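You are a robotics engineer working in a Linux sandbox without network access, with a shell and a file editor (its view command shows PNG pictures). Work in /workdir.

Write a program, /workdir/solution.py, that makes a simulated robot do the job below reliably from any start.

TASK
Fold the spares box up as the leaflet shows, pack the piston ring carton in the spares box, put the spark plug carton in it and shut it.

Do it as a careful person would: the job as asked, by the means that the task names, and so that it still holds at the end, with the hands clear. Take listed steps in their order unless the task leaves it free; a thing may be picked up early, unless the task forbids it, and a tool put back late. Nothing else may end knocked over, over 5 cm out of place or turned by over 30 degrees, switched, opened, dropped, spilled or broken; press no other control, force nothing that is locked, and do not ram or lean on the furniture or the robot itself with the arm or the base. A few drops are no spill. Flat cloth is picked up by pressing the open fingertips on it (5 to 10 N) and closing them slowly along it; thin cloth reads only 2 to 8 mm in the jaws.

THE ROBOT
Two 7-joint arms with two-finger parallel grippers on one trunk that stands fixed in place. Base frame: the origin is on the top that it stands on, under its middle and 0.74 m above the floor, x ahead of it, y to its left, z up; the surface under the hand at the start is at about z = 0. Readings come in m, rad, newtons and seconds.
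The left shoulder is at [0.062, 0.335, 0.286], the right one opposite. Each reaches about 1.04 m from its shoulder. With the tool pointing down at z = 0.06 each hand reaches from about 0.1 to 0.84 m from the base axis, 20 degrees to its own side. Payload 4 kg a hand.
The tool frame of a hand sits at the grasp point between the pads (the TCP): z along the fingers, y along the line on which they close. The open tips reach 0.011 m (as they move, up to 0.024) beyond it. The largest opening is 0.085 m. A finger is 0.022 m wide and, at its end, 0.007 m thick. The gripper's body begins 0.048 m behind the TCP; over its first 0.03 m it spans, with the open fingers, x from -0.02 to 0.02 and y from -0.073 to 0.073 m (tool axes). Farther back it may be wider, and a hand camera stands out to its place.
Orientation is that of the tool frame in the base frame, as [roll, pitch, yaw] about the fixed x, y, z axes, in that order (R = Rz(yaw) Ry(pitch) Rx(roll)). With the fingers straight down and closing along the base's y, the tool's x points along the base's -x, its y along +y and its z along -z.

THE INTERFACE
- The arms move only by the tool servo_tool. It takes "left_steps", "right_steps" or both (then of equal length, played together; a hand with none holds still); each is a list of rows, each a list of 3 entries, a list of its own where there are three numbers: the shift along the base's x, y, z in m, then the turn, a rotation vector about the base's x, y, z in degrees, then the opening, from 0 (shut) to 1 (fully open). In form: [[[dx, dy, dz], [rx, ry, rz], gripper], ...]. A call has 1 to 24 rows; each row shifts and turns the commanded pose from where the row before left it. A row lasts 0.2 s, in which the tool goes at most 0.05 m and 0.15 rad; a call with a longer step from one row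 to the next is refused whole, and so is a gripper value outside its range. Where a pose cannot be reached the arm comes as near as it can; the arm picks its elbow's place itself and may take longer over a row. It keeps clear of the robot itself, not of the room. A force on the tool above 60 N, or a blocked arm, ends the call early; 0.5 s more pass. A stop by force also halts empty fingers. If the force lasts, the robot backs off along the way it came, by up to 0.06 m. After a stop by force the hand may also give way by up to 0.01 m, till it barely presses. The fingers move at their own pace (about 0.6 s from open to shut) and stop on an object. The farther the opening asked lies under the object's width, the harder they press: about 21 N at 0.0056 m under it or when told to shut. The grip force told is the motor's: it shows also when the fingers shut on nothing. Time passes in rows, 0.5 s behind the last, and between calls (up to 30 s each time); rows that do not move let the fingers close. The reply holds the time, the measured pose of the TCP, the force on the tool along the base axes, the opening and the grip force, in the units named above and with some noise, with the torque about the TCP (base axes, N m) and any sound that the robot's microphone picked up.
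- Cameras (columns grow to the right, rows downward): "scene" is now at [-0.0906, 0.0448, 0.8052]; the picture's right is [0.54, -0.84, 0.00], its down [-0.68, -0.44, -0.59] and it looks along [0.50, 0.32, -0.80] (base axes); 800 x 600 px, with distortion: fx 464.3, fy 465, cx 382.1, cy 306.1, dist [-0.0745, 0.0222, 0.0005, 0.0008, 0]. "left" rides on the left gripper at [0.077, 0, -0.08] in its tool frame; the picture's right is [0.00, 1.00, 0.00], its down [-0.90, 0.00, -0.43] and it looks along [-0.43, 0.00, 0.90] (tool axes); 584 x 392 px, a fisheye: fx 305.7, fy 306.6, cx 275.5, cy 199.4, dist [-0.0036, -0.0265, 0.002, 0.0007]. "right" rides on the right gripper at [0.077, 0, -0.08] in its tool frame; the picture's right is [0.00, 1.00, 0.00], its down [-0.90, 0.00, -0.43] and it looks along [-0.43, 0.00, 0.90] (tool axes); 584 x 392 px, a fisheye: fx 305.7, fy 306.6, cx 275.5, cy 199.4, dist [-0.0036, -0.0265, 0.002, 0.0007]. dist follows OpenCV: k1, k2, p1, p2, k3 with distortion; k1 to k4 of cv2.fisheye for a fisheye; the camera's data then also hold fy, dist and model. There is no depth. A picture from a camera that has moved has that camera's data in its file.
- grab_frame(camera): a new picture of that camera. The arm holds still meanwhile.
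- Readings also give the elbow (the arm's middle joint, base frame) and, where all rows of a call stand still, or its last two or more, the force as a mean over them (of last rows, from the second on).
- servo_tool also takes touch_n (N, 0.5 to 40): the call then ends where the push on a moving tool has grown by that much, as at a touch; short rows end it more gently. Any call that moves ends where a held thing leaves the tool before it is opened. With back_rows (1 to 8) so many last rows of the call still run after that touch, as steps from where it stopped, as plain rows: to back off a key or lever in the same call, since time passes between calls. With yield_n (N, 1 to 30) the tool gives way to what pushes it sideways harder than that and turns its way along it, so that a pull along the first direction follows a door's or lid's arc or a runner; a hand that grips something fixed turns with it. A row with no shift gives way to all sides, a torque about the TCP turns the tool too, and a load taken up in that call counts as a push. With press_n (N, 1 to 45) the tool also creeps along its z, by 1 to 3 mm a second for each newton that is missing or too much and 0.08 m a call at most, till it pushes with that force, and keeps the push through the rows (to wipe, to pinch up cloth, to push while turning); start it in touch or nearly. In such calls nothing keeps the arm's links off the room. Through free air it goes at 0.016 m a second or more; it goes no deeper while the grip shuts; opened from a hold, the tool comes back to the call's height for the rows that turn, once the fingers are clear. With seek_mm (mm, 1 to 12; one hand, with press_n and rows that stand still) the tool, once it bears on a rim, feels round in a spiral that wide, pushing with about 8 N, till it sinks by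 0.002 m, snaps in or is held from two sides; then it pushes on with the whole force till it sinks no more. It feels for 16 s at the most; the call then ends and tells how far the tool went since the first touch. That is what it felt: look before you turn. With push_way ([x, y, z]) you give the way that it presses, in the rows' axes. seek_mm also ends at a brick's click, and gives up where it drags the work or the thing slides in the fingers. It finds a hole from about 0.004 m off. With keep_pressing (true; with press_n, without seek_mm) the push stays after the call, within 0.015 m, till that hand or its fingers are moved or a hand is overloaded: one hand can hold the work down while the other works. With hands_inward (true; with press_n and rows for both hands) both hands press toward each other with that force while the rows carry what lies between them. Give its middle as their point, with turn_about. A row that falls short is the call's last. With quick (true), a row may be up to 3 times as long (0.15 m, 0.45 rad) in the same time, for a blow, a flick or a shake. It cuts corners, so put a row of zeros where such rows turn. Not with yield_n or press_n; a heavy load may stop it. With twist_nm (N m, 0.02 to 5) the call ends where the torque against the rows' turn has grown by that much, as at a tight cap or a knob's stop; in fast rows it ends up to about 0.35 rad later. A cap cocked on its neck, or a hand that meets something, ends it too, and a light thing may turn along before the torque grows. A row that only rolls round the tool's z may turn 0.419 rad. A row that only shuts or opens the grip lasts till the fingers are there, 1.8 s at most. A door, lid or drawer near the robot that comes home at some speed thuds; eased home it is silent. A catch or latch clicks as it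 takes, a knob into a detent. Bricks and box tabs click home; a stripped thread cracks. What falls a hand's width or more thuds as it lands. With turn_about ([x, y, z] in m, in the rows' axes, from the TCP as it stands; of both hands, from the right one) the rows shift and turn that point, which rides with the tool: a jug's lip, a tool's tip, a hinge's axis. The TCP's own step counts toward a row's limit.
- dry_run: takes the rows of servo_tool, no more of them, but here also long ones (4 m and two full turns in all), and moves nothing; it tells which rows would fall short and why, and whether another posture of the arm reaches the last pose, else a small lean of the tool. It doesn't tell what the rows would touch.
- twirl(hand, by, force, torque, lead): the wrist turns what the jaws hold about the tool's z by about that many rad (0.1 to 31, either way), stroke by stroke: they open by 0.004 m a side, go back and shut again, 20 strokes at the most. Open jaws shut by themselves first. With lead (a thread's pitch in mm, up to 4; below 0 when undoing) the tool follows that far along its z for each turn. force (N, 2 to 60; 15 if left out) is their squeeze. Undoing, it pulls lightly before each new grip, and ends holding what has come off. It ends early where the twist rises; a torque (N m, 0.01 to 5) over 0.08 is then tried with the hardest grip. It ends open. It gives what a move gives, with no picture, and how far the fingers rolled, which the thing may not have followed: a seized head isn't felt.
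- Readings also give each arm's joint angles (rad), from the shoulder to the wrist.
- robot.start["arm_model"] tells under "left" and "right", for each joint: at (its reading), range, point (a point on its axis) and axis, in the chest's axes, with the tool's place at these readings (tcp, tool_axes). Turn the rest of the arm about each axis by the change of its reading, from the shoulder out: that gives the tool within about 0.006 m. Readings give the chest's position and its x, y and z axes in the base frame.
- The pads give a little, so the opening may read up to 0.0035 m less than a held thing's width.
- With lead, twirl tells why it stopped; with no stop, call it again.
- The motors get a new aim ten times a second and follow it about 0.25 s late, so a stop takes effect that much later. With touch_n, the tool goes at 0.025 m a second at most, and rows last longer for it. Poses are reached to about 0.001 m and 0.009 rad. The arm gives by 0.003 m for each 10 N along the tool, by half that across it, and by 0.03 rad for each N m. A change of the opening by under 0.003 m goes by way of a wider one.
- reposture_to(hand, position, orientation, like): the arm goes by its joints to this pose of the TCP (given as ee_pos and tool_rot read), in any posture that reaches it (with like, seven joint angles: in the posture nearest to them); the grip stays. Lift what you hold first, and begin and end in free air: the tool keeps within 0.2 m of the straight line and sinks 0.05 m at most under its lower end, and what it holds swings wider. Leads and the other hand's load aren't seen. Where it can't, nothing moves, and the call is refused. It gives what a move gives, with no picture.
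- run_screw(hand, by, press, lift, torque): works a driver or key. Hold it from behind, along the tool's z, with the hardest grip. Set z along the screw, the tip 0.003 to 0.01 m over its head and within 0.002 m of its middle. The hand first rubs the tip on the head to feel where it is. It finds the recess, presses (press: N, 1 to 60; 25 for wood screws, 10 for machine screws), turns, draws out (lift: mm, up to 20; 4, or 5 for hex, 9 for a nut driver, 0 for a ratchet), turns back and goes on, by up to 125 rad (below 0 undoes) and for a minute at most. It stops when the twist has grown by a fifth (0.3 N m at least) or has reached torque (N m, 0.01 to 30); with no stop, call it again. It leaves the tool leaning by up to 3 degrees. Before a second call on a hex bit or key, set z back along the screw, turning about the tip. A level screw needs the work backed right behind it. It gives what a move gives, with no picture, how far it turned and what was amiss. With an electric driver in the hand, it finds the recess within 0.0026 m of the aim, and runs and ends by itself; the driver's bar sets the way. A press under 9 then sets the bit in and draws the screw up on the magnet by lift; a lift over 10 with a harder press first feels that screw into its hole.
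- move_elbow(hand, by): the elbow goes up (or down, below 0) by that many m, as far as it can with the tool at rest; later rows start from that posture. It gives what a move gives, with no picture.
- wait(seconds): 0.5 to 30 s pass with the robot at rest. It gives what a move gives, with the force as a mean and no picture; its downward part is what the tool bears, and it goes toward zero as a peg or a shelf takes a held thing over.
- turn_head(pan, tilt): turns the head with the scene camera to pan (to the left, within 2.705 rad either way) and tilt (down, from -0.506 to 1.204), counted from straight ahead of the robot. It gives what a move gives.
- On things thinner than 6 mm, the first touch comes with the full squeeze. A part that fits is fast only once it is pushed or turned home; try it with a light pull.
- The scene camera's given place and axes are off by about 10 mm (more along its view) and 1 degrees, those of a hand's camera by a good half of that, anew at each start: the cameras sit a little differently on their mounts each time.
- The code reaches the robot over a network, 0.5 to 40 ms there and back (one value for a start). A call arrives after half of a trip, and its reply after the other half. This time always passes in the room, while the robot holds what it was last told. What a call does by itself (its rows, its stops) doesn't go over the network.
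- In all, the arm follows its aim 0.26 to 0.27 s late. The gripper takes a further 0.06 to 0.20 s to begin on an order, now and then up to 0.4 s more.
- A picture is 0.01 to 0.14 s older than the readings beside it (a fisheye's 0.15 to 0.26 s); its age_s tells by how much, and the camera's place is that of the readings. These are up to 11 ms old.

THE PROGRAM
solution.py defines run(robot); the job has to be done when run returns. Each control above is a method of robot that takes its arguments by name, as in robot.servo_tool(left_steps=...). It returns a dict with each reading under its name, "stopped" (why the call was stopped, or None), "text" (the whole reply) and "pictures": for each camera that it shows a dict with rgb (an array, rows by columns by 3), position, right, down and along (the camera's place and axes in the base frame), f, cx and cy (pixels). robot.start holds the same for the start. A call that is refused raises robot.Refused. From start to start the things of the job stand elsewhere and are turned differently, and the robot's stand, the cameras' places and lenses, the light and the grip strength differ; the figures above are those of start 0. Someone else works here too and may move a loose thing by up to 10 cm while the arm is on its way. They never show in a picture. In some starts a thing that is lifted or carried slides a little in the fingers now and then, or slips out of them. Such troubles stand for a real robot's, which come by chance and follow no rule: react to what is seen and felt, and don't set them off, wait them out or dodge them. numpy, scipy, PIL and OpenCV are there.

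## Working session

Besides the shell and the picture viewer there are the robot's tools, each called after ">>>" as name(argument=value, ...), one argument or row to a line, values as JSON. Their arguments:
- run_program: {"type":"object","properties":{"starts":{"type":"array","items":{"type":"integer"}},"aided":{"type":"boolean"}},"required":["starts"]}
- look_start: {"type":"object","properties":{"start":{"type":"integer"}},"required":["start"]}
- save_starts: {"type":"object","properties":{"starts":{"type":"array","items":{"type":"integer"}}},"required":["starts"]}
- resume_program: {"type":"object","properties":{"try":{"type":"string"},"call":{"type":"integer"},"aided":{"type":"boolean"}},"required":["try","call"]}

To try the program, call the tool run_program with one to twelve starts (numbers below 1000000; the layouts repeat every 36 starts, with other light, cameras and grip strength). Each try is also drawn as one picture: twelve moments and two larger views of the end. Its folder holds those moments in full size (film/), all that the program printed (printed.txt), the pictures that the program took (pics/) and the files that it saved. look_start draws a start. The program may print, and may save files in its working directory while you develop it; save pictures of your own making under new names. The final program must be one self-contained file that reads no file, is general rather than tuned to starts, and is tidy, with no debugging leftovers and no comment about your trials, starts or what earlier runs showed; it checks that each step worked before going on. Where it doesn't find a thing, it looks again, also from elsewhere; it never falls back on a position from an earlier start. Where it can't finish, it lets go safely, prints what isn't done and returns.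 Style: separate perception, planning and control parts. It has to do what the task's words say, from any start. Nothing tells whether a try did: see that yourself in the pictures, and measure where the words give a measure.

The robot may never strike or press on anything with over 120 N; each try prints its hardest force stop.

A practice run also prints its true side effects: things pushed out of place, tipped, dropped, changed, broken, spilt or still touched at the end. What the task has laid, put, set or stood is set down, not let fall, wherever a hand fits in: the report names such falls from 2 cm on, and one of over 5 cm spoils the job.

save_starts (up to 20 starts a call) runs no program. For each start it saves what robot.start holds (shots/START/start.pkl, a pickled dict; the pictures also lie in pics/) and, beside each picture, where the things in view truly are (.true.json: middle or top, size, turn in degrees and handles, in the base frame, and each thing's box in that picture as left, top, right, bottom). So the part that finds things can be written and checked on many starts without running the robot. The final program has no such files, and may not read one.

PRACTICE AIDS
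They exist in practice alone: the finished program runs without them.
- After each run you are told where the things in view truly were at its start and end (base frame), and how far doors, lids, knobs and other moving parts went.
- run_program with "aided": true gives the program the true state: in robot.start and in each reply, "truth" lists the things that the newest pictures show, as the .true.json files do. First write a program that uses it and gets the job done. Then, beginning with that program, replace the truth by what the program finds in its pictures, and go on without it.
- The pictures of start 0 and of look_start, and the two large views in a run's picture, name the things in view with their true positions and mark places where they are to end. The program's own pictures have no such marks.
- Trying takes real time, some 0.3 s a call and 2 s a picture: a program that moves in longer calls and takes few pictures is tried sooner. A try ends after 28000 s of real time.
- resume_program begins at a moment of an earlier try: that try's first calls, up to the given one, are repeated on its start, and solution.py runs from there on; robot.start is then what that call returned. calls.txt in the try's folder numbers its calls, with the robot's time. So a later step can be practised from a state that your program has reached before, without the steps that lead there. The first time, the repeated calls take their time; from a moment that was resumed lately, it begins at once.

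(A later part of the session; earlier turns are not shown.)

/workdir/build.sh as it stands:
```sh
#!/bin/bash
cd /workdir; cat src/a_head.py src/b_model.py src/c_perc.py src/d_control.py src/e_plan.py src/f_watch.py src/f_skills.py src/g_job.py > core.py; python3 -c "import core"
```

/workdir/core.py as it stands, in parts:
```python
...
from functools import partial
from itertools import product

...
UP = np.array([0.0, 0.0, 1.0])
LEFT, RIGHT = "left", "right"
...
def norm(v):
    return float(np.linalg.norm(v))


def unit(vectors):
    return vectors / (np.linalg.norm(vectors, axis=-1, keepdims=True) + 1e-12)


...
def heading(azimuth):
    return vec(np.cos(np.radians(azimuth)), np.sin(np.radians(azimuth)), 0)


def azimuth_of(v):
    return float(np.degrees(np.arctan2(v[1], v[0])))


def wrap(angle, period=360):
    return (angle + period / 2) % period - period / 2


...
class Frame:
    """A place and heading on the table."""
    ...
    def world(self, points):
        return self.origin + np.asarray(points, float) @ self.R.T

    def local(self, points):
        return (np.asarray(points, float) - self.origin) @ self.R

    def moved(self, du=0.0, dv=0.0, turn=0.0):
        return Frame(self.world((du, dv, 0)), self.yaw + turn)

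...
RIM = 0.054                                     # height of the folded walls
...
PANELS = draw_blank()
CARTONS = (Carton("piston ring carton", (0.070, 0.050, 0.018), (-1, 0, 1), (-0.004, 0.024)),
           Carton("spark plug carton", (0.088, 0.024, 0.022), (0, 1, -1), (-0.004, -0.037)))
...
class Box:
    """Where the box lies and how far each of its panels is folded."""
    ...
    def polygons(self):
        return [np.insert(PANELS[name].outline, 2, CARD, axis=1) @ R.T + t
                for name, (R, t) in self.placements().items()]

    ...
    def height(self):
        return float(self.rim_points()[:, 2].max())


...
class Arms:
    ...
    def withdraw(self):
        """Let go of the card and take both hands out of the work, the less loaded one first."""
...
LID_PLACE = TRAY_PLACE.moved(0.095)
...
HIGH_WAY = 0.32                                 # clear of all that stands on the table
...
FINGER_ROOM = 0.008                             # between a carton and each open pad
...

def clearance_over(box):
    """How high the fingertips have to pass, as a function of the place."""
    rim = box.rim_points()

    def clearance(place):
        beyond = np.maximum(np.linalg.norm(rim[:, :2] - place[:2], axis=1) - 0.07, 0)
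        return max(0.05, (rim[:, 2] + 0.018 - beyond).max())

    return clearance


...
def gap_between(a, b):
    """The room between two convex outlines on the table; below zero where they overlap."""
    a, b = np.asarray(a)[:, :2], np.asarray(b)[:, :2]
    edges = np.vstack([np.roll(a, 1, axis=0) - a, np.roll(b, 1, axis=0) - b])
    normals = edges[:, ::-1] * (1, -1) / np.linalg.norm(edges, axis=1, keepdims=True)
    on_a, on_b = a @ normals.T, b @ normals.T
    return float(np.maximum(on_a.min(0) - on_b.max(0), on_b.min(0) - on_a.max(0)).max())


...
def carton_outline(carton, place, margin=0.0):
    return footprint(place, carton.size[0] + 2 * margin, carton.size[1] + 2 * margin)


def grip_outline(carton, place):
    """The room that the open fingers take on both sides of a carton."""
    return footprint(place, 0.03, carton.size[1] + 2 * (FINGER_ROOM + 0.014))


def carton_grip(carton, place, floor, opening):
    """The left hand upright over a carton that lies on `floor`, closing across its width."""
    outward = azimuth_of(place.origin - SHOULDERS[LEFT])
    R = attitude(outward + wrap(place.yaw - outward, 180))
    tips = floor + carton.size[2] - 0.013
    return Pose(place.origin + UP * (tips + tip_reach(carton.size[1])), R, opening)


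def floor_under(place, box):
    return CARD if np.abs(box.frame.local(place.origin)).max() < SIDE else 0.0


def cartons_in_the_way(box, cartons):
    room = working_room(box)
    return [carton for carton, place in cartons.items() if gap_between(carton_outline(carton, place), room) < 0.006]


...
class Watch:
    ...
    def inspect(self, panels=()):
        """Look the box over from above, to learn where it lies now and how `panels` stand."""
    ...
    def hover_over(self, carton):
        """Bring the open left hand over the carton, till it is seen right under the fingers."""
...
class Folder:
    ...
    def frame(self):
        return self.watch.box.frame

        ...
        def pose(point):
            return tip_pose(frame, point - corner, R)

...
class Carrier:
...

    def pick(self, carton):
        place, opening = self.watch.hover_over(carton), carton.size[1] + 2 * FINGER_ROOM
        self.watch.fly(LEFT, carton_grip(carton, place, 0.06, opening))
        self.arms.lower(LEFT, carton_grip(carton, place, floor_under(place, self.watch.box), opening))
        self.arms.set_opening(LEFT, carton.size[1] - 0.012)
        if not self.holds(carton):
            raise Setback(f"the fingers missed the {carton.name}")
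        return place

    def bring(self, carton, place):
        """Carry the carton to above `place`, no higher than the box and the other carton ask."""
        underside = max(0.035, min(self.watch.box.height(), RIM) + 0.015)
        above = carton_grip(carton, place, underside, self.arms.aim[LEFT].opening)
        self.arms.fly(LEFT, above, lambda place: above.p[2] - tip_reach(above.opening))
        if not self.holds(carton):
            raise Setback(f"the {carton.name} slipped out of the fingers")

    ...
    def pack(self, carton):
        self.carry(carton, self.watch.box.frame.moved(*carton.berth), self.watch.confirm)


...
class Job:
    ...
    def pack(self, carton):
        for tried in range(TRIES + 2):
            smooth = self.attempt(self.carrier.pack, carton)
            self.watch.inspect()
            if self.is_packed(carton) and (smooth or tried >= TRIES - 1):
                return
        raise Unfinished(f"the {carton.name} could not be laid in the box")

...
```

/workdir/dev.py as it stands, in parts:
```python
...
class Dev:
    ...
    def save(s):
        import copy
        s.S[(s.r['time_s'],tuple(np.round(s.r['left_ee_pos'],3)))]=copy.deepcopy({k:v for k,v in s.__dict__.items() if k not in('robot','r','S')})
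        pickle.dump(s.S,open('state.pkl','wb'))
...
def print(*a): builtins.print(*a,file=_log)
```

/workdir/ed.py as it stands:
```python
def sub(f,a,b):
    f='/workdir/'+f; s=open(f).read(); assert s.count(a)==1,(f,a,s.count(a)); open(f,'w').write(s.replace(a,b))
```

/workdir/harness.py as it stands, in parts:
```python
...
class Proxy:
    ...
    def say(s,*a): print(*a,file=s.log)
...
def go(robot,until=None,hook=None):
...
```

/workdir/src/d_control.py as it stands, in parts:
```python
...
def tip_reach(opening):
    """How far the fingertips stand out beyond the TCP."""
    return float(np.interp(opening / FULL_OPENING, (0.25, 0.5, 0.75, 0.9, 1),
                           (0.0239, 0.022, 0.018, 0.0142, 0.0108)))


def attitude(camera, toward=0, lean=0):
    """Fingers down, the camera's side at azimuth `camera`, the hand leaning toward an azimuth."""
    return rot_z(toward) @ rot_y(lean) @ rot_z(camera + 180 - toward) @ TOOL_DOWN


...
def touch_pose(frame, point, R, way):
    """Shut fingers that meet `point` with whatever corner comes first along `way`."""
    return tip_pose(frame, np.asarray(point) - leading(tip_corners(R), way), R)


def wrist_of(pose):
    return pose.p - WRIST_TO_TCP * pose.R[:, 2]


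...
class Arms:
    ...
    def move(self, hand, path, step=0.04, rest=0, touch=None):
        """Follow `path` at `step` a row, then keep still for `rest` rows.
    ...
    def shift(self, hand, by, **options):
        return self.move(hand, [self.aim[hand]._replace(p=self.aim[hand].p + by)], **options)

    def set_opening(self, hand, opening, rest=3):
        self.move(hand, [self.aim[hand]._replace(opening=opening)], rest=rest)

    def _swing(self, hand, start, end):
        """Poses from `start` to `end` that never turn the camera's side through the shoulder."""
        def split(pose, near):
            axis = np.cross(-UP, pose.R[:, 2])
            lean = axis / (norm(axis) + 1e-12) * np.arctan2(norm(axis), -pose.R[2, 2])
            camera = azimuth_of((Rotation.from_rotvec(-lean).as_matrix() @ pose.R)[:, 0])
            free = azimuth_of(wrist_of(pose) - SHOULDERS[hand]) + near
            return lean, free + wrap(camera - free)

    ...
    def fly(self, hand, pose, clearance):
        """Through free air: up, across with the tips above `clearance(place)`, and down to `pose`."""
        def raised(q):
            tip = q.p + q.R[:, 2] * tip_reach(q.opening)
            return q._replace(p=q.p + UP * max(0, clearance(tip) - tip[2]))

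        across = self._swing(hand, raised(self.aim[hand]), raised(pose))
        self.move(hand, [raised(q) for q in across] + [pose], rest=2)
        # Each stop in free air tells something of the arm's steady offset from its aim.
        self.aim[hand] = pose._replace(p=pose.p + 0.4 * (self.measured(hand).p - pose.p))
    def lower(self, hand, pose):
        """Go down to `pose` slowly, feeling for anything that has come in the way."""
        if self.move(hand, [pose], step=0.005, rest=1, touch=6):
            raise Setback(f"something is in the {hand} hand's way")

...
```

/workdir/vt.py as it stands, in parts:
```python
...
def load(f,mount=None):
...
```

>>> resume_program(
  try="049_start0",
  call=305,
  aided=true,
)

```text
start 0: the program ran to its end; ended at 774 s after 43 calls; force stops 0; side effects: none; picture: runs/050_start0/film.png
truly, at the start (base frame, m): spares box middle [0.318, 0.411, 0.002], turned 68.0 degrees; piston ring carton middle [0.61, 0.103, 0.009], turned -83.0 degrees; spares box inside top [0.317, 0.412, 0.003], turned 68.0 degrees; spark plug carton middle [0.525, 0.25, 0.011], turned 131.0 degrees; bottle cap middle [0.587, -0.544, 0.194], turned 135.0 degrees; solvent bottle middle [0.587, -0.544, 0.099], turned 135.0 degrees; spares box right front ear middle [0.451, 0.479, 0.002], turned to -0.0 degrees (shut 90.0, open 0.0); spares box right side middle [0.361, 0.515, 0.002], turned to -0.0 degrees (shut 90.0, open 0.0); spares box front wall middle [0.409, 0.375, 0.002], turned to -0.0 degrees (shut 90.0, open 0.0); spares box wall top middle [0.435, 0.364, 0.002], turned to -0.0 degrees (shut 90.0, open 0.0); spares box inner wall middle [0.462, 0.353, 0.002], turned to -0.0 degrees (shut 90.0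, open 0.0); spares box right back ear middle [0.271, 0.552, 0.002], turned to 0.0 degrees (shut 90.0, open 0.0); spares box back wall middle [0.228, 0.448, 0.002], turned to -0.0 degrees (shut 90.0, open 0.0); wash pan middle [0.75, -0.382, 0.051], turned 135.0 degrees; spares box left front ear middle [0.367, 0.271, 0.002], turned to -0.0 degrees (shut 90.0, open 0.0); spares box left side middle [0.276, 0.307, 0.002], turned to -0.0 degrees (shut 90.0, open 0.0)
truly, at the end (base frame, m): spares box middle [0.517, 0.223, 0.002], turned 45.0 degrees; spares box lid middle [0.512, 0.228, 0.054], turned to 91.0 degrees (shut 90.0, open 0.0); spares box wall top middle [0.565, 0.174, 0.053], turned to 81.0 degrees (shut 90.0, open 0.0); spares box left lid wing middle [0.457, 0.168, 0.035], turned to 91.6 degrees (shut 90.0, open 0.0); spares box lid flap middle [0.559, 0.18, 0.035], turned to 88.5 degrees (shut 90.0, open 0.0); spares box left side middle [0.455, 0.162, 0.027], turned to 89.1 degrees (shut 90.0, open 0.0); spares box inner wall middle [0.562, 0.177, 0.028], turned to 98.1 degrees (shut 90.0, open 0.0); sweet wrapper middle [0.514, 0.006, 0.0], its own corners [[0.527, 0.023, 0.0], [0.492, 0.004, 0.0], [0.5, -0.012, 0.0], [0.535, 0.007, 0.0]], 100% lying open; pebble middle [0.52, 0.029, 0.002], turned -175.0 degrees; spares box back wall middle [0.466, 0.275, 0.027], turned to 87.4 degrees (shut 90.0, open 0.0); spares box left back ear middle [0.427, 0.23, 0.027], turned to 89.4 degrees (shut 90.0, open 0.0); spares box front wall middle [0.567, 0.172, 0.027], turned to 89.5 degrees (shut 90.0, open 0.0); spares box right lid wing middle [0.573, 0.283, 0.035], turned to 88.9 degrees (shut 90.0, open 0.0); spares box right side middle [0.579, 0.284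, 0.027], turned to 89.1 degrees (shut 90.0, open 0.0); fallen leaf middle [0.785, 0.035, 0.002], turned 18.0 degrees; fallen leaf middle [0.768, 0.144, 0.002], turned 100.0 degrees
truly, parts that move: spares box right front ear turns from 90 (shut) to 0 (open) degrees: -0 at the start, -20 to 167.9 on the way, 89.6 at the end; spares box right side turns from 90 (shut) to 0 (open) degrees: -0 at the start, -0 to 143.3 on the way, 89.1 at the end; spares box front wall turns from 90 (shut) to 0 (open) degrees: -0 at the start, -0 to 90.6 on the way, 89.5 at the end; spares box wall top turns from 90 (shut) to 0 (open) degrees: -0 at the start, -0 to 97.8 on the way, 81 at the end; spares box inner wall turns from 90 (shut) to 0 (open) degrees: -0 at the start, -0.7 to 109.6 on the way, 98.1 at the end; spares box right back ear turns from 90 (shut) to 0 (open) degrees: 0 at the start, -19.9 to 171.4 on the way, 89.4 at the end; spares box back wall turns from 90 (shut) to 0 (open) degrees: -0 at the start, -0.3 to 90.5 on the way, 87.4 at the end; spares box left front ear turns from 90 (shut) to 0 (open) degrees: -0 at the start, -27.9 to 168.2 on the way, 89.6 at the end
```

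```bash
cd /workdir; cut -c1-200 runs/050_start0/log.txt | head -48
```

```text
resumed (np.float64(0.00020000000000003348), '/workdir/runs/049_start0/stages.pkl') 12
306 678s fly/fly l(246,-54,89) w86 fw=90 wt=81 iw=98 bw=44 lid=8 fl=56 fs=89 ffe=90 fbe=91 fwi=90 ns=89 nfe=90 nbe=89 nwi=93 
307 0s pick/hover_over v307_left.pkl
  CARTON spark  0.23 off 2 0d
308 680s fly/fly l(248,-56,69) w40 
309 683s pick/lower l(250,-54,12) w40 
310 685s pick/set_opening l(250,-54,11) w24 
311 688s bring/fly l(52,-39,79) F(-1,1,1) w12 stopped in row 10 (left hand): the held thing left the tool; the commanded pose is now the measured one
312 689s bring/fly l(-1.9,-38,80) w12 
  SETBACK the spark plug carton slipped out of the fingers
313 690s withdraw/shift r(410,-414,319) 
314 691s withdraw/shift l(-1.3,-38,118) w12 
315 695s fly/fly l(0.6,-20,218) 
316 0s pack/inspect v316_left.pkl
  SEE 1  err(-0.9,-0.8,-0.3d) ag0.66
317 700s fly/fly l(170,-71,92) w85 
318 0s pick/hover_over v318_left.pkl
  CARTON spark  0.30 off 4 0d
319 702s fly/fly l(167,-72,69) w40 
320 705s pick/lower l(165,-71,9.8) w40 
321 707s pick/set_opening l(165,-71,8.4) w22 
322 709s bring/fly l(-7.0,-36,77) w22 
323 0s carry/confirm v323_left.pkl
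  FIT confirm err(-2.7,-1.5,-0.3d) ag0.84/48
324 713s carry/set_down l(-3.6,-37,11) w22 stopped in row 15 (left hand): the force on the tool changed by as much as was asked; the commanded pose now lies on the row's line, as far along as the tool
325 714s set_down/set_opening l(-3.7,-38,12) w32 
326 716s set_down/shift l(-4.3,-37,77) w32 
327 720s fly/fly l(0.1,-20,220) 
328 0s pack/inspect v328_left.pkl
  SEE 1  err(-0.8,-0.8,-0.2d) ag0.67
== packing the spark plug carton 48s fw=90 wt=81 iw=98 bw=44 lid=8 fl=56 fs=89 ffe=90 fbe=91 fwi=90 ns=89 nfe=90 nbe=89 nwi=93
329 724s fly/fly l(-224,5.3,85) 
330 728s fly/fly r(241,-127,152) 
331 733s fly/fly r(70,-10,63) 
332 734s shut/shut_lid r(70,-9.6,54) F(0,-1,9) 
333 737s shut/shut_lid l(-63,-4.2,168) lid=14 
334 741s shut/shut_lid l(-54,-7.0,85) F(-1,1,1) w85 bw=90 lid=45 
335 743s shut/shut_lid r(120,0.3,69) 
336 744s shut/shut_lid l(-41,-6.8,63) w85 box(3,1,0d) lid=63 
337 748s shut/shut_lid r(69,1.0,55) F(4,-0,1) box(2,1,0d) fl=104 
338 750s shut_lid/lower l(-41,-6.8,58) F(-2,-0,4) w85 box(2,1,0d) bw=88 lid=69 fl=106 
339 751s shut_lid/lower l(-41,-7.0,49) F(-1,1,3) w85 box(2,1,0d) bw=86 lid=78 fl=104 
340 753s shut/shut_lid r(139,-0.2,99) box(2,1,0d) fl=93 fbe=89 
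341 755s shut_lid/lower l(-42,-7.6,32) w85 lid=91 fl=88 
342 763s shut_lid/wait 
343 765s shut_lid/shift l(-44,-7.7,41) w85 
344 766s shut_lid/shift l(-74,-8.6,102) w85 
345 770s fly/fly r(242,-125,150) 
```

```bash
cd /workdir; cat > /tmp/p3.py <<'E'
import sys; sys.path.insert(0,'/workdir')
from ed import sub
sub('src/e_plan.py','''def cartons_in_the_way(box, cartons):''','''def roomy_place(carton, box, cartons):
    """The nearest place to which a carton can slide, so that the open fingers fit round it."""
    start = cartons[carton]
    hindrances = [(polygon, 0.006) for polygon in box.polygons() if polygon[:, 2].max() > 0.012]
    hindrances += [(carton_outline(other, place), -0.006) for other, place in cartons.items() if other is not carton]

    def room(place):
        return min((gap_between(grip_outline(carton, place), outline) - wanted for outline, wanted in hindrances),
                   default=1)

    def reachable(place):
        return all(gap_between(carton_outline(carton, place), outline)
                   > min(0, gap_between(carton_outline(carton, start), outline)) for outline, _ in hindrances)

    if room(start) > 0:
        return start
    places = [Frame(start.origin + distance * heading(start.yaw + way), start.yaw)
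              for distance in np.arange(0.01, 0.051, 0.005) for way in range(0, 360, 30)]
    return max(filter(reachable, places), key=lambda place: min(room(place), 0.006), default=start)


def cartons_in_the_way(box, cartons):''')
sub('src/e_plan.py','''    normals = edges[:, ::-1] * (1, -1) / np.linalg.norm(edges, axis=1, keepdims=True)
''','''    normals = unit(edges[:, ::-1] * (1, -1))
''')
sub('src/e_plan.py','''def clearance_over(box):''','''def clearance_over(box, least=0.05, margin=0.018):''')
sub('src/e_plan.py','''return max(0.05, (rim[:, 2] + 0.018 - beyond).max())''','''return max(least, (rim[:, 2] + margin - beyond).max())''')
sub('src/f_skills.py','''    def pick(self, carton):
        place, opening = self.watch.hover_over(carton), carton.size[1] + 2 * FINGER_ROOM
        self.watch.fly(LEFT, carton_grip(carton, place, 0.06, opening))
        self.arms.lower(LEFT, carton_grip(carton, place, floor_under(place, self.watch.box), opening))
        self.arms.set_opening(LEFT, carton.size[1] - 0.012)
''','''    def slide(self, carton, place, goal):
        """Put the shut fingers on a carton and draw it out of a tight corner."""
        arms, way = self.arms, goal.origin - place.origin
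        R = attitude(azimuth_of(carton_grip(carton, place, 0, 0).R[:, 0]), azimuth_of(way), 12)
        level = Frame(place.origin, 0)
        self.watch.fly(LEFT, touch_pose(level, UP * 0.09, R, -UP))
        if arms.move(LEFT, [touch_pose(level, UP * 0.012, R, -UP)], step=0.005, touch=3):
            arms.shift(LEFT, -UP * 0.002, rest=1)
            arms.shift(LEFT, way + unit(way) * 0.003, step=0.004, rest=1)
            self.watch.cartons[carton] = goal
        arms.shift(LEFT, -R[:, 2] * 0.06, step=0.02)

    def pick(self, carton):
        watch, arms, opening = self.watch, self.arms, carton.size[1] + 2 * FINGER_ROOM
        place = watch.hover_over(carton)
        goal = roomy_place(carton, watch.box, watch.cartons)
        if goal is not place:
            self.slide(carton, place, goal)
            place = watch.hover_over(carton)
        watch.fly(LEFT, carton_grip(carton, place, 0.06, opening))
        if arms.move(LEFT, [carton_grip(carton, place, floor_under(place, watch.box), opening)],
                     step=0.005, rest=1, touch=6):
            arms.shift(LEFT, UP * 0.002)
        arms.set_opening(LEFT, carton.size[1] - 0.012)
''')
sub('src/f_skills.py','''        underside = max(0.035, min(self.watch.box.height(), RIM) + 0.015)
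        above = carton_grip(carton, place, underside, self.arms.aim[LEFT].opening)
        self.arms.fly(LEFT, above, lambda place: above.p[2] - tip_reach(above.opening))
''','''        clearance = clearance_over(self.watch.box, least=0.04, margin=0.023)
        above = carton_grip(carton, place, 0.032, self.arms.aim[LEFT].opening)
        self.arms.fly(LEFT, raised(above, clearance), clearance)
''')
sub('src/d_control.py','''        def raised(q):
            tip = q.p + q.R[:, 2] * tip_reach(q.opening)
            return q._replace(p=q.p + UP * max(0, clearance(tip) - tip[2]))

        across = self._swing(hand, raised(self.aim[hand]), raised(pose))
        self.move(hand, [raised(q) for q in across] + [pose], rest=2)
''','''        across = self._swing(hand, raised(self.aim[hand], clearance), raised(pose, clearance))
        self.move(hand, [raised(passing, clearance) for passing in across] + [pose], rest=2)
''')
sub('src/d_control.py','''def wrist_of(pose):''','''def raised(pose, clearance):
    """The pose, lifted if need be till its fingertips are as high as `clearance` asks there."""
    tip = pose.p + pose.R[:, 2] * tip_reach(pose.opening)
    return pose._replace(p=pose.p + UP * max(0, clearance(tip) - tip[2]))


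def wrist_of(pose):''')
E
python3 /tmp/p3.py && ./build.sh; python3 - <<'E'
import sys; sys.path.insert(0,'/workdir')
from core import *
A={k:0 for k in PANELS}; A.update({'far side':89,'near side':89,'far front ear':90,'far back ear':90,'near front ear':90,'near back ear':90,'front wall':90,'wall top':81,'inner wall':98,'far wing':90,'near wing':91,'flap':56,'back wall':44,'lid':8})
b=Box(LID_PLACE,A); c=clearance_over(b,0.04,0.023)
print([(u,round(c(LID_PLACE.world((u,-0.037,0)))*1000)) for u in np.round(np.arange(-0.02,0.22,0.02),2)])
cs={k:LID_PLACE.moved(*k.berth) for k in CARTONS}
for k in CARTONS: print(roomy_place(k,b,cs) is cs[k])
for uvy in((0,-0.015,0),(0,-0.07,0),(0.05,-0.04,90),(0.09,-0.04,90),(0.05,-0.04,0),(0.1,-0.04,0),(0,0.02,20),(0.03,-0.055,45)):
    cs[CARTONS[1]]=LID_PLACE.moved(*uvy); print(uvy,LID_PLACE.local(roomy_place(CARTONS[1],b,cs).origin).round(3))
E
```

```text
[(np.float64(-0.02), 120), (np.float64(0.0), 100), (np.float64(0.02), 80), (np.float64(0.04), 77), (np.float64(0.06), 77), (np.float64(0.08), 77), (np.float64(0.1), 77), (np.float64(0.12), 77), (np.float64(0.14), 75), (np.float64(0.16), 55), (np.float64(0.18), 40), (np.float64(0.2), 40)]
True
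True
(0, -0.015, 0) [-0.    -0.035  0.   ]
(0, -0.07, 0) [ 0.02  -0.035  0.   ]
(0.05, -0.04, 90) [ 0.1  -0.04  0.  ]
(0.09, -0.04, 90) [ 0.12 -0.04  0.  ]
(0.05, -0.04, 0) [ 0.025 -0.04   0.   ]
(0.1, -0.04, 0) [ 0.1  -0.04  0.  ]
(0, 0.02, 20) [-0.009 -0.029  0.   ]
(0.03, -0.055, 45) [ 0.012 -0.037  0.   ]
```

```bash
cd /workdir; cat > /tmp/p4.py <<'E'
import sys; sys.path.insert(0,'/workdir')
from ed import sub
sub('src/e_plan.py','''    places = [Frame(start.origin + distance * heading(start.yaw + way), start.yaw)
              for distance in np.arange(0.01, 0.051, 0.005) for way in range(0, 360, 30)]
    return max(filter(reachable, places), key=lambda place: min(room(place), 0.006), default=start)
''','''    places = [place for way in range(0, 360, 30) for place in takewhile(
        reachable, (start.moved(*distance * heading(way)[:2]) for distance in np.arange(0.005, 0.051, 0.005)))]
    return max(places, key=lambda place: min(room(place), 0.006) - 0.1 * norm(place.origin - start.origin),
               default=start)
''')
sub('src/a_head.py','import product','import product, takewhile')
sub('src/e_plan.py','''def clearance_over(box, least=0.05, margin=0.018):''','''def clearance_over(box, least=0.05, most=HIGH_WAY, margin=0.018):''')
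sub('src/e_plan.py','''return max(least, (rim[:, 2] + margin - beyond).max())''','''return np.clip((rim[:, 2] + margin - beyond).max(), least, most)''')
sub('src/f_skills.py','''least=0.04, margin=0.023)''','''least=0.04, most=RIM + 0.023, margin=0.023)''')
E
python3 /tmp/p4.py && ./build.sh; cat > drop_test.py <<'E'
"dev: drop a carton at chosen places and let the job recover"
import harness, core, numpy as np
from core import *
def tell(p,job,what):
    f=job.watch.box.frame; o=what
    for c in CARTONS:
        t=p.T[c.name]; o+=' | %s %s yaw%.0f tilt%s%s'%(c.name[:5],np.round(f.local(t['centre'])*1000).astype(int).tolist(),wrap(t['yaw']-f.yaw,180),t.get('tilt'),'' if c.name in p.fresh else ' stale')
    p.say('##',o)
def drops(cases):
    def hook(name,job,p):
        if name!='shutting the lid': return
        w,a,k=job.watch,job.arms,job.carrier
        for i,u,v,yaw in cases:
            c=CARTONS[i]
            try:
                k.pick(c); place=w.box.frame.moved(u,v,yaw)
                g=carton_grip(c,place,0.032,a.aim[LEFT].opening); g=raised(g,lambda x:RIM+0.023)
                a.fly(LEFT,g._replace(p=g.p+w.box.frame.R@(0.03,0,0)),lambda x:RIM+0.023)
                a.move(LEFT,[g._replace(opening=c.size[1]+0.004,p=g.p+w.box.frame.R@(0.02,0,0)),g._replace(opening=c.size[1]+0.004,p=g.p-w.box.frame.R@(0.02,0,0))],step=0.012)
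                a.withdraw(); w.inspect(); tell(p,job,'DROPPED %s'%((i,u,v,yaw),))
                job.pack(c); tell(p,job,'REPACKED')
            except (Setback,Unfinished) as e:
                tell(p,job,'GAVE UP %s'%e); a.withdraw()
        raise Exception('end of test')
    return hook
E
cat > solution.py <<'E'
import sys; sys.path.insert(0,'/workdir')
import harness, drop_test
def run(robot): harness.go(robot,hook=drop_test.drops([(1,0.085,-0.04,0),(1,0.055,-0.04,0),(1,0.0,-0.01,0),(1,0,-0.07,0),(1,0.1,-0.04,80)]))
E
```

```text
(no output)
```

>>> resume_program(
  try="049_start0",
  call=305,
  aided=true,
)

```text
start 0: the program ran to its end; ended at 1255 s after 326 calls; force stops 0; side effects: none; picture: runs/051_start0/film.png
truly, at the start (base frame, m): spares box middle [0.318, 0.411, 0.002], turned 68.0 degrees; piston ring carton middle [0.61, 0.103, 0.009], turned -83.0 degrees; spares box inside top [0.317, 0.412, 0.003], turned 68.0 degrees; spark plug carton middle [0.525, 0.25, 0.011], turned 131.0 degrees; bottle cap middle [0.587, -0.544, 0.194], turned 135.0 degrees; solvent bottle middle [0.587, -0.544, 0.099], turned 135.0 degrees; spares box right front ear middle [0.451, 0.479, 0.002], turned to -0.0 degrees (shut 90.0, open 0.0); spares box right side middle [0.361, 0.515, 0.002], turned to -0.0 degrees (shut 90.0, open 0.0); spares box front wall middle [0.409, 0.375, 0.002], turned to -0.0 degrees (shut 90.0, open 0.0); spares box wall top middle [0.435, 0.364, 0.002], turned to -0.0 degrees (shut 90.0, open 0.0); spares box inner wall middle [0.462, 0.353, 0.002], turned to -0.0 degrees (shut 90.0, open 0.0); spares box right back ear middle [0.271, 0.552, 0.002], turned to 0.0 degrees (shut 90.0, open 0.0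); spares box back wall middle [0.228, 0.448, 0.002], turned to -0.0 degrees (shut 90.0, open 0.0); wash pan middle [0.75, -0.382, 0.051], turned 135.0 degrees; spares box left front ear middle [0.367, 0.271, 0.002], turned to -0.0 degrees (shut 90.0, open 0.0); spares box left side middle [0.276, 0.307, 0.002], turned to -0.0 degrees (shut 90.0, open 0.0)
truly, at the end (base frame, m): spares box middle [0.496, 0.252, 0.002], turned 65.0 degrees; piston ring carton middle [0.511, 0.282, 0.012], turned -22.0 degrees; spares box inside top [0.494, 0.253, 0.003], turned 65.0 degrees; spark plug carton middle [0.486, 0.178, 0.037], turned 155.0 degrees; spares box left side middle [0.46, 0.174, 0.027], turned to 89.8 degrees (shut 90.0, open 0.0); spares box left back ear middle [0.409, 0.228, 0.027], turned to 88.8 degrees (shut 90.0, open 0.0); spares box wall top middle [0.558, 0.224, 0.053], turned to 81.0 degrees (shut 90.0, open 0.0); spares box inner wall middle [0.555, 0.225, 0.028], turned to 98.1 degrees (shut 90.0, open 0.0); spares box front wall middle [0.561, 0.222, 0.027], turned to 89.5 degrees (shut 90.0, open 0.0); spares box left lid wing middle [0.33, 0.239, 0.098], turned to 92.2 degrees (shut 90.0, open 0.0); spares box back wall middle [0.413, 0.291, 0.018], turned to 39.4 degrees (shut 90.0, open 0.0); spares box right back ear middle [0.458, 0.334, 0.028], turned to 90.2 degrees (shut 90.0, open 0.0); spares box lid middle [0.353, 0.318, 0.082], turned to 7.1 degrees (shut 90.0, open 0.0); spares box right side middle [0.532, 0.331, 0.027], turned to 89.0 degrees (shut 90.0, open 0.0); pebble middle [0.52, 0.029, 0.002], turned -175.0 degrees; spares box lid flap middle [0.316, 0.335, 0.151], turned to 55.6 degrees (shut 90.0, open 0.0)
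truly, parts that move: spares box right front ear turns from 90 (shut) to 0 (open) degrees: -0 at the start, -0 to -0 on the way, -0 at the end; spares box right side turns from 90 (shut) to 0 (open) degrees: -0 at the start, -0 to 89.1 on the way, 89 at the end; spares box front wall turns from 90 (shut) to 0 (open) degrees: -0 at the start, -0 to 89.5 on the way, 89.5 at the end; spares box wall top turns from 90 (shut) to 0 (open) degrees: -0 at the start, -0 to 81 on the way, 81 at the end; spares box inner wall turns from 90 (shut) to 0 (open) degrees: -0 at the start, -0 to 98.3 on the way, 98.1 at the end; spares box right back ear turns from 90 (shut) to 0 (open) degrees: 0 at the start, 0 to 91.1 on the way, 90.2 at the end; spares box back wall turns from 90 (shut) to 0 (open) degrees: -0 at the start, -0 to 44.1 on the way, 39.4 at the end; spares box left front ear turns from 90 (shut) to 0 (open) degrees: -0 at the start, -0 to 89.6 on the way, 89.6 at the end
```

```bash
cd /workdir; grep -E "^##|SETBACK|CARTON|slide|pick/|set_down l|FAILED" runs/051_start0/log.txt | grep -v hover_over | sed 's/stopped in row \([0-9]*\).*/STOP\1/' | cut -c1-150
```

```text
  CARTON spark  0.23 off 1 0d
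309 684s pick/slide l(254,-59,23) F(-1,0,1) STOP16
310 685s slide/shift l(255,-59,23) F(-1,1,3) 
311 689s slide/shift l(215,-22,22) 
312 690s slide/shift l(205,-12,80) 
  CARTON spark  0.15 off 2 -1d
  CARTON spark  0.24 off 2 -1d
319 700s pick/set_opening l(240,-48,9.5) w24 
322 707s carry/set_down l(-4.4,-39,12) F(-1,-1,1) w24 STOP15
  CARTON spark  0.21 off 5 0d
330 726s pick/slide l(-5.9,-45,26) STOP16
331 727s slide/shift l(-5.4,-45,26) F(-1,-1,4) 
332 729s slide/shift l(-4.6,-17,26) F(-1,-1,7) 
333 730s slide/shift l(-3.1,-5.1,83) 
  CARTON spark  0.26 off 4 -1d
338 737s pick/shift l(-2.3,-13,23) w41 
339 739s pick/set_opening l(-2.2,-14,22) w24 
## DROPPED (1, 0.085, -0.04, 0) | pisto [-3, 25, 12] yaw1 tilt0 | spark [120, -38, 11] yaw-0 tilt0
  CARTON spark  0.27 off 2 -1d
349 761s pick/slide l(118,-35,23) STOP16
350 762s slide/shift l(118,-35,23) F(-1,-1,5) 
351 765s slide/shift l(116,-88,21) 
352 766s slide/shift l(115,-99,81) 
  CARTON spark  0.24 off 2 -2d
  CARTON spark  0.28 off 3 -0d
359 777s pick/set_opening l(118,-55,7.9) w24 
362 783s carry/set_down l(-4.3,-38,11) w24 STOP15
## REPACKED | pisto [-2, 26, 12] yaw0 tilt0 | spark [-1, -37, 14] yaw0 tilt0
  CARTON spark  0.20 off 4 -1d
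370 801s pick/slide l(-11,-42,27) STOP15
371 802s slide/shift l(-10,-42,27) F(-2,2,6) 
372 804s slide/shift l(3.1,-18,27) F(-2,-3,7) 
373 806s slide/shift l(8.3,-6.9,84) 
  CARTON spark  0.24 off 5 0d
378 813s pick/shift l(8.4,-15,22) w40 
379 815s pick/set_opening l(8.5,-15,22) w24 
  CARTON spark  0.12 off 26 56d
## DROPPED (1, 0.055, -0.04, 0) | pisto [-2, 25, 12] yaw0 tilt0 | spark [95, -44, 43] yaw-1 tilt56
  CARTON spark  0.17 off 18 22d
390 834s pick/shift l(85,-59,74) w40 
391 836s pick/set_opening l(85,-59,72) w12 
  SETBACK the fingers missed the spark plug carton
  CARTON spark  0.16 off 15 21d
  CARTON spark  0.17 off 7 1d
399 850s pick/slide l(100,-48,68) F(2,-1,2) STOP7
400 851s slide/shift l(100,-48,68) F(0,-1,3) 
401 855s slide/shift l(127,-1.5,65) 
402 856s slide/shift l(133,8.9,125) 
  CARTON spark  0.16 off 12 8d
  CARTON spark  0.18 off 8 2d
409 866s pick/set_opening l(106,-44,8.9) w24 
412 873s carry/set_down l(-5.5,-36,12) w24 STOP15
## REPACKED | pisto [-2, 25, 12] yaw0 tilt0 | spark [-7, -36, 14] yaw1 tilt0
  CARTON spark  0.21 off 4 0d
420 890s pick/slide l(-12,-45,26) STOP15
421 891s slide/shift l(-12,-45,26) F(-2,-0,5) 
422 893s slide/shift l(-11,-18,25) F(1,-3,6) 
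423 895s slide/shift l(-14,-5.5,83) box(2,1,0d) 
  CARTON spark  0.26 off 3 0d
428 902s pick/shift l(-8.3,-11,23) w41 box(2,1,0d) 
429 904s pick/set_opening l(-8.4,-12,22) w24 box(2,1,0d) 
## DROPPED (1, 0.0, -0.01, 0) | pisto [-2, 27, 12] yaw2 tilt0 | spark [8, -9, 14] yaw3 tilt0
  CARTON spark  0.26 off 4 1d
439 924s pick/slide l(3.0,-7.5,26) box(2,1,0d) STOP15
440 925s slide/shift l(3.1,-7.1,26) F(-1,-1,4) box(2,1,0d) 
441 927s slide/shift l(5.5,-43,22) box(2,1,0d) 
442 928s slide/shift l(8.4,-57,82) box(2,1,0d) 
  CARTON spark  0.19 off 5 1d
  CARTON spark  0.23 off 5 1d
449 938s pick/shift l(6.2,-19,22) w40 box(2,1,0d) 
450 940s pick/set_opening l(6.2,-19,21) w24 box(2,1,0d) 
453 945s carry/set_down l(-3.9,-36,21) w24 box(2,1,0d) STOP14
## REPACKED | pisto [-2, 28, 12] yaw2 tilt0 | spark [-1, -35, 14] yaw-1 tilt0
  CARTON spark  0.20 off 5 0d
461 963s pick/slide l(-4.3,-42,26) box(2,1,0d) STOP15
462 964s slide/shift l(-4.0,-42,26) F(-2,1,5) box(2,1,0d) 
463 966s slide/shift l(-3.6,-18,26) F(0,-3,5) box(2,1,0d) 
464 967s slide/shift l(-4.7,-2.0,83) box(2,1,0d) 
  CARTON spark  0.25 off 4 -1d
469 974s pick/shift l(-3.4,-15,23) w41 box(2,1,0d) 
470 976s pick/set_opening l(-3.3,-15,22) w24 box(2,1,0d) 
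  CARTON spark  0.13 off 16 -19d
## DROPPED (1, 0, -0.07, 0) | pisto [-2, 28, 12] yaw2 tilt0 | spark [24, -72, 37] yaw0 tilt35
  CARTON spark  0.12 off 21 13d
  CARTON spark  0.12 off 14 -6d
482 999s pick/slide l(19,-86,55) STOP9
483 1000s slide/shift l(19,-86,55) F(-1,-1,2) 
484 1003s slide/shift l(-3.1,-39,54) 
485 1004s slide/shift l(-7.2,-25,114) 
  CARTON spark  0.13 off 11 -7d
  CARTON spark  0.15 off 18 8d
492 1020s pick/set_opening l(5.3,-68,12) w26 box(-12,5,9d) bw=41 
  SETBACK the box is not where it was seen
496 1027s carry/set_down l(4.5,-68,12) F(-0,-1,2) w26 box(-13,5,9d) STOP15
  CARTON spark  0.16 off 15 -18d
  CARTON spark  0.13 off 21 12d
  CARTON spark  0.14 off 13 -7d
508 1050s pick/slide l(21,-86,55) F(-1,0,2) box(2,1,1d) STOP9
509 1051s slide/shift l(21,-86,55) F(-1,0,3) box(2,1,1d) 
510 1055s slide/shift l(0.1,-37,54) box(2,1,1d) 
511 1056s slide/shift l(-3.6,-25,111) box(2,1,1d) 
  CARTON spark  0.14 off 13 -10d
  CARTON spark  0.15 off 18 9d
518 1064s pick/shift l(8.9,-68,54) w40 box(2,1,1d) 
519 1066s pick/set_opening l(8.9,-68,53) w12 box(2,1,1d) 
  SETBACK the fingers missed the spark plug carton
  CARTON spark  0.16 off 16 -20d
  CARTON spark  0.12 off 24 2d
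  CARTON spark  0.14 off 12 -4d
529 1084s pick/slide l(20,-83,55) STOP10
530 1085s slide/shift l(20,-83,55) F(-2,1,6) 
531 1089s slide/shift l(-3.0,-36,52) 
532 1090s slide/shift l(-9.1,-26,110) 
  CARTON spark  0.15 off 12 -10d
  CARTON spark  0.15 off 19 7d
539 1105s pick/set_opening l(5.3,-67,14) w27 box(-9,6,7d) 
  SETBACK the box is not where it was seen
543 1113s carry/set_down l(7.2,-69,14) w27 box(-7,4,8d) STOP15
  CARTON spark  0.13 off 14 -14d
  CARTON spark  0.13 off 21 11d
  CARTON spark  0.15 off 15 -6d
555 1134s pick/slide l(17,-86,54) STOP10
556 1134s slide/shift l(17,-86,53) F(0,-0,2) 
557 1138s slide/shift l(-2.7,-37,51) 
558 1139s slide/shift l(-8.1,-23,112) 
  CARTON spark  0.16 off 13 -10d
  CARTON spark  0.15 off 17 6d
565 1154s pick/set_opening l(8.3,-69,13) w27 box(-7,4,6d) bw=39 
  SETBACK the box is not where it was seen
569 1162s carry/set_down l(8.1,-70,13) w27 box(-7,4,6d) STOP15
  CARTON spark  0.13 off 14 -19d
  CARTON spark  0.13 off 22 14d
  CARTON spark  0.15 off 14 -9d
  CARTON spark  0.15 off 18 8d
583 1186s pick/slide l(8.5,-73,47) box(2,1,-0d) STOP11
584 1186s slide/shift l(7.6,-74,47) F(-1,1,4) box(2,1,-0d) 
585 1190s slide/shift l(1.8,-27,45) box(2,1,-0d) 
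586 1191s slide/shift l(-0.9,-13,103) box(2,1,-0d) 
  CARTON spark  0.11 off 23 -12d
  CARTON spark  0.14 off 18 7d
  CARTON spark  0.15 off 9 -9d
  CARTON spark  0.15 off 22 8d
  SETBACK the spark plug carton is not where it was seen
  CARTON spark  0.14 off 14 -15d
  CARTON spark  0.13 off 23 9d
  CARTON spark  0.16 off 13 -7d
604 1218s pick/slide l(20,-86,56) box(2,1,-0d) STOP10
605 1219s slide/shift l(20,-85,55) F(-1,-0,4) box(2,1,-0d) 
606 1222s slide/shift l(-0.1,-36,53) box(2,1,-0d) 
607 1224s slide/shift l(-5.1,-23,111) box(2,1,-0d) 
  CARTON spark  0.16 off 13 -8d
  CARTON spark  0.16 off 16 8d
614 1232s pick/shift l(8.6,-68,54) w40 box(2,1,-0d) 
615 1234s pick/set_opening l(8.5,-68,53) w11 box(2,1,-0d) 
  SETBACK the fingers missed the spark plug carton
  CARTON spark  0.14 off 16 -21d
## GAVE UP the spark plug carton could not be laid in the box | pisto [3, 34, 12] yaw3 tilt0 | spark [24, -71, 37] yaw-0 tilt35
  CARTON spark  0.13 off 23 5d
  CARTON spark  0.16 off 9 -7d
  CARTON spark  0.15 off 21 8d
  CARTON spark  0.16 off 6 -5d
  SETBACK the spark plug carton is not where it was seen
## GAVE UP the spark plug carton is not where it was seen | pisto [3, 34, 12] yaw3 tilt0 | spark [24, -71, 37] yaw-0 tilt35
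FAILED shutting the lid Traceback (most recent call last):
```

```bash
cd /workdir; sed -i 's/if other is not carton/if other != carton/' src/e_plan.py; cat vt.py | head -40; cat > t9.py <<'E'
import pickle,glob,sys,numpy as np,cv2
from PIL import Image
ims=[]
for n in (383,386,389,476,481,488):
    f=sorted(glob.glob('runs/051_start0/v*_left.pkl'),key=lambda f:abs(int(f.split('/v')[-1][:3])-n))[0]
    d=pickle.load(open(f,'rb')); im=d['pic']['rgb'].copy(); cv2.putText(im,f[-13:-9],(5,20),0,0.7,(255,255,255),2); ims.append(im)
Image.fromarray(np.vstack([np.hstack(ims[:3]),np.hstack(ims[3:])])).save('v/drop1.png')
E
python3 t9.py
```

```text
"offline vision test helpers"
import pickle,glob,time,sys,numpy as np,cv2
from PIL import Image
from core import *
from harness import SHORT
np.set_printoptions(precision=1,suppress=True,linewidth=200)
def hand_pose(pic,opening=0.0):
    A=np.array([pic[k] for k in('right','down','along')],float); B=np.array([[0,1,0],[-.902,0,-.431],[-.431,0,.902]])
    R=A.T@B; return Pose(np.array(pic['position'])-R@(0.077,0,-0.08),R,opening)
def load(f,mount=None):
    d=pickle.load(open(f,'rb')); d['f']=f
    op=0.085 if 'confirm_carton' in d['stack'] else 0.034 if 'swing_back_wall' in d['stack'] else 0.0
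    sp=d['spheres'] if 'spheres' in d else hand_spheres(hand_pose(d['pic'],op),True)
    d['view']=View(d['pic'],np.zeros(6) if mount is None else mount,sp)
    o,y,a=d['truth']; T=d['T']; far='spares box lid flap' if abs(a['back wall'])<1 and abs(a['lid'])<1 else None
    if far in T:
        y2=azimuth_of(o-vec(*T[far]['pivot'][:2],0))
        if abs(wrap(y2-y))<0.8: y=y2
    d['box']=Box(Frame(o,y),a); return d
def err(b,t):
    e=t.frame.local(b.frame.origin)*1000; return np.r_[e[:2],wrap(b.frame.yaw-t.frame.yaw)]
def draw(view,box,s=2):
    im=cv2.resize(view.picture['rgb'],None,fx=s,fy=s,interpolation=cv2.INTER_CUBIC); o=Outline(view,box); b=o.backing()
    for p,n,k in zip(o.pixels,o.normals,b):
        c=(0,255,0) if k>.6 else (255,255,0) if k>.25 else (255,0,0); q=(p+.5)*s-.5
        cv2.circle(im,tuple(np.round(q*16).astype(int)),24,c,-1,cv2.LINE_AA,4)
    return Image.fromarray(im)
def load2(f):
    d=pickle.load(open(f,'rb')); d['view']=View(d['pic'],d['mount'],d['spheres']); o,y,a=d['truth']; d['box']=Box(Frame(o,y),a); o,y,a=d['belief']; d['bel']=Box(Frame(o,y),a); return d
def pics(pat,stack,stage=None):
    for f in sorted(glob.glob(f'runs/{pat}/v*_left.pkl')):
        d=load2(f)
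        if stack in d['stack'] and (stage is None or stage in d['stage']): d['f']=f; yield d
```

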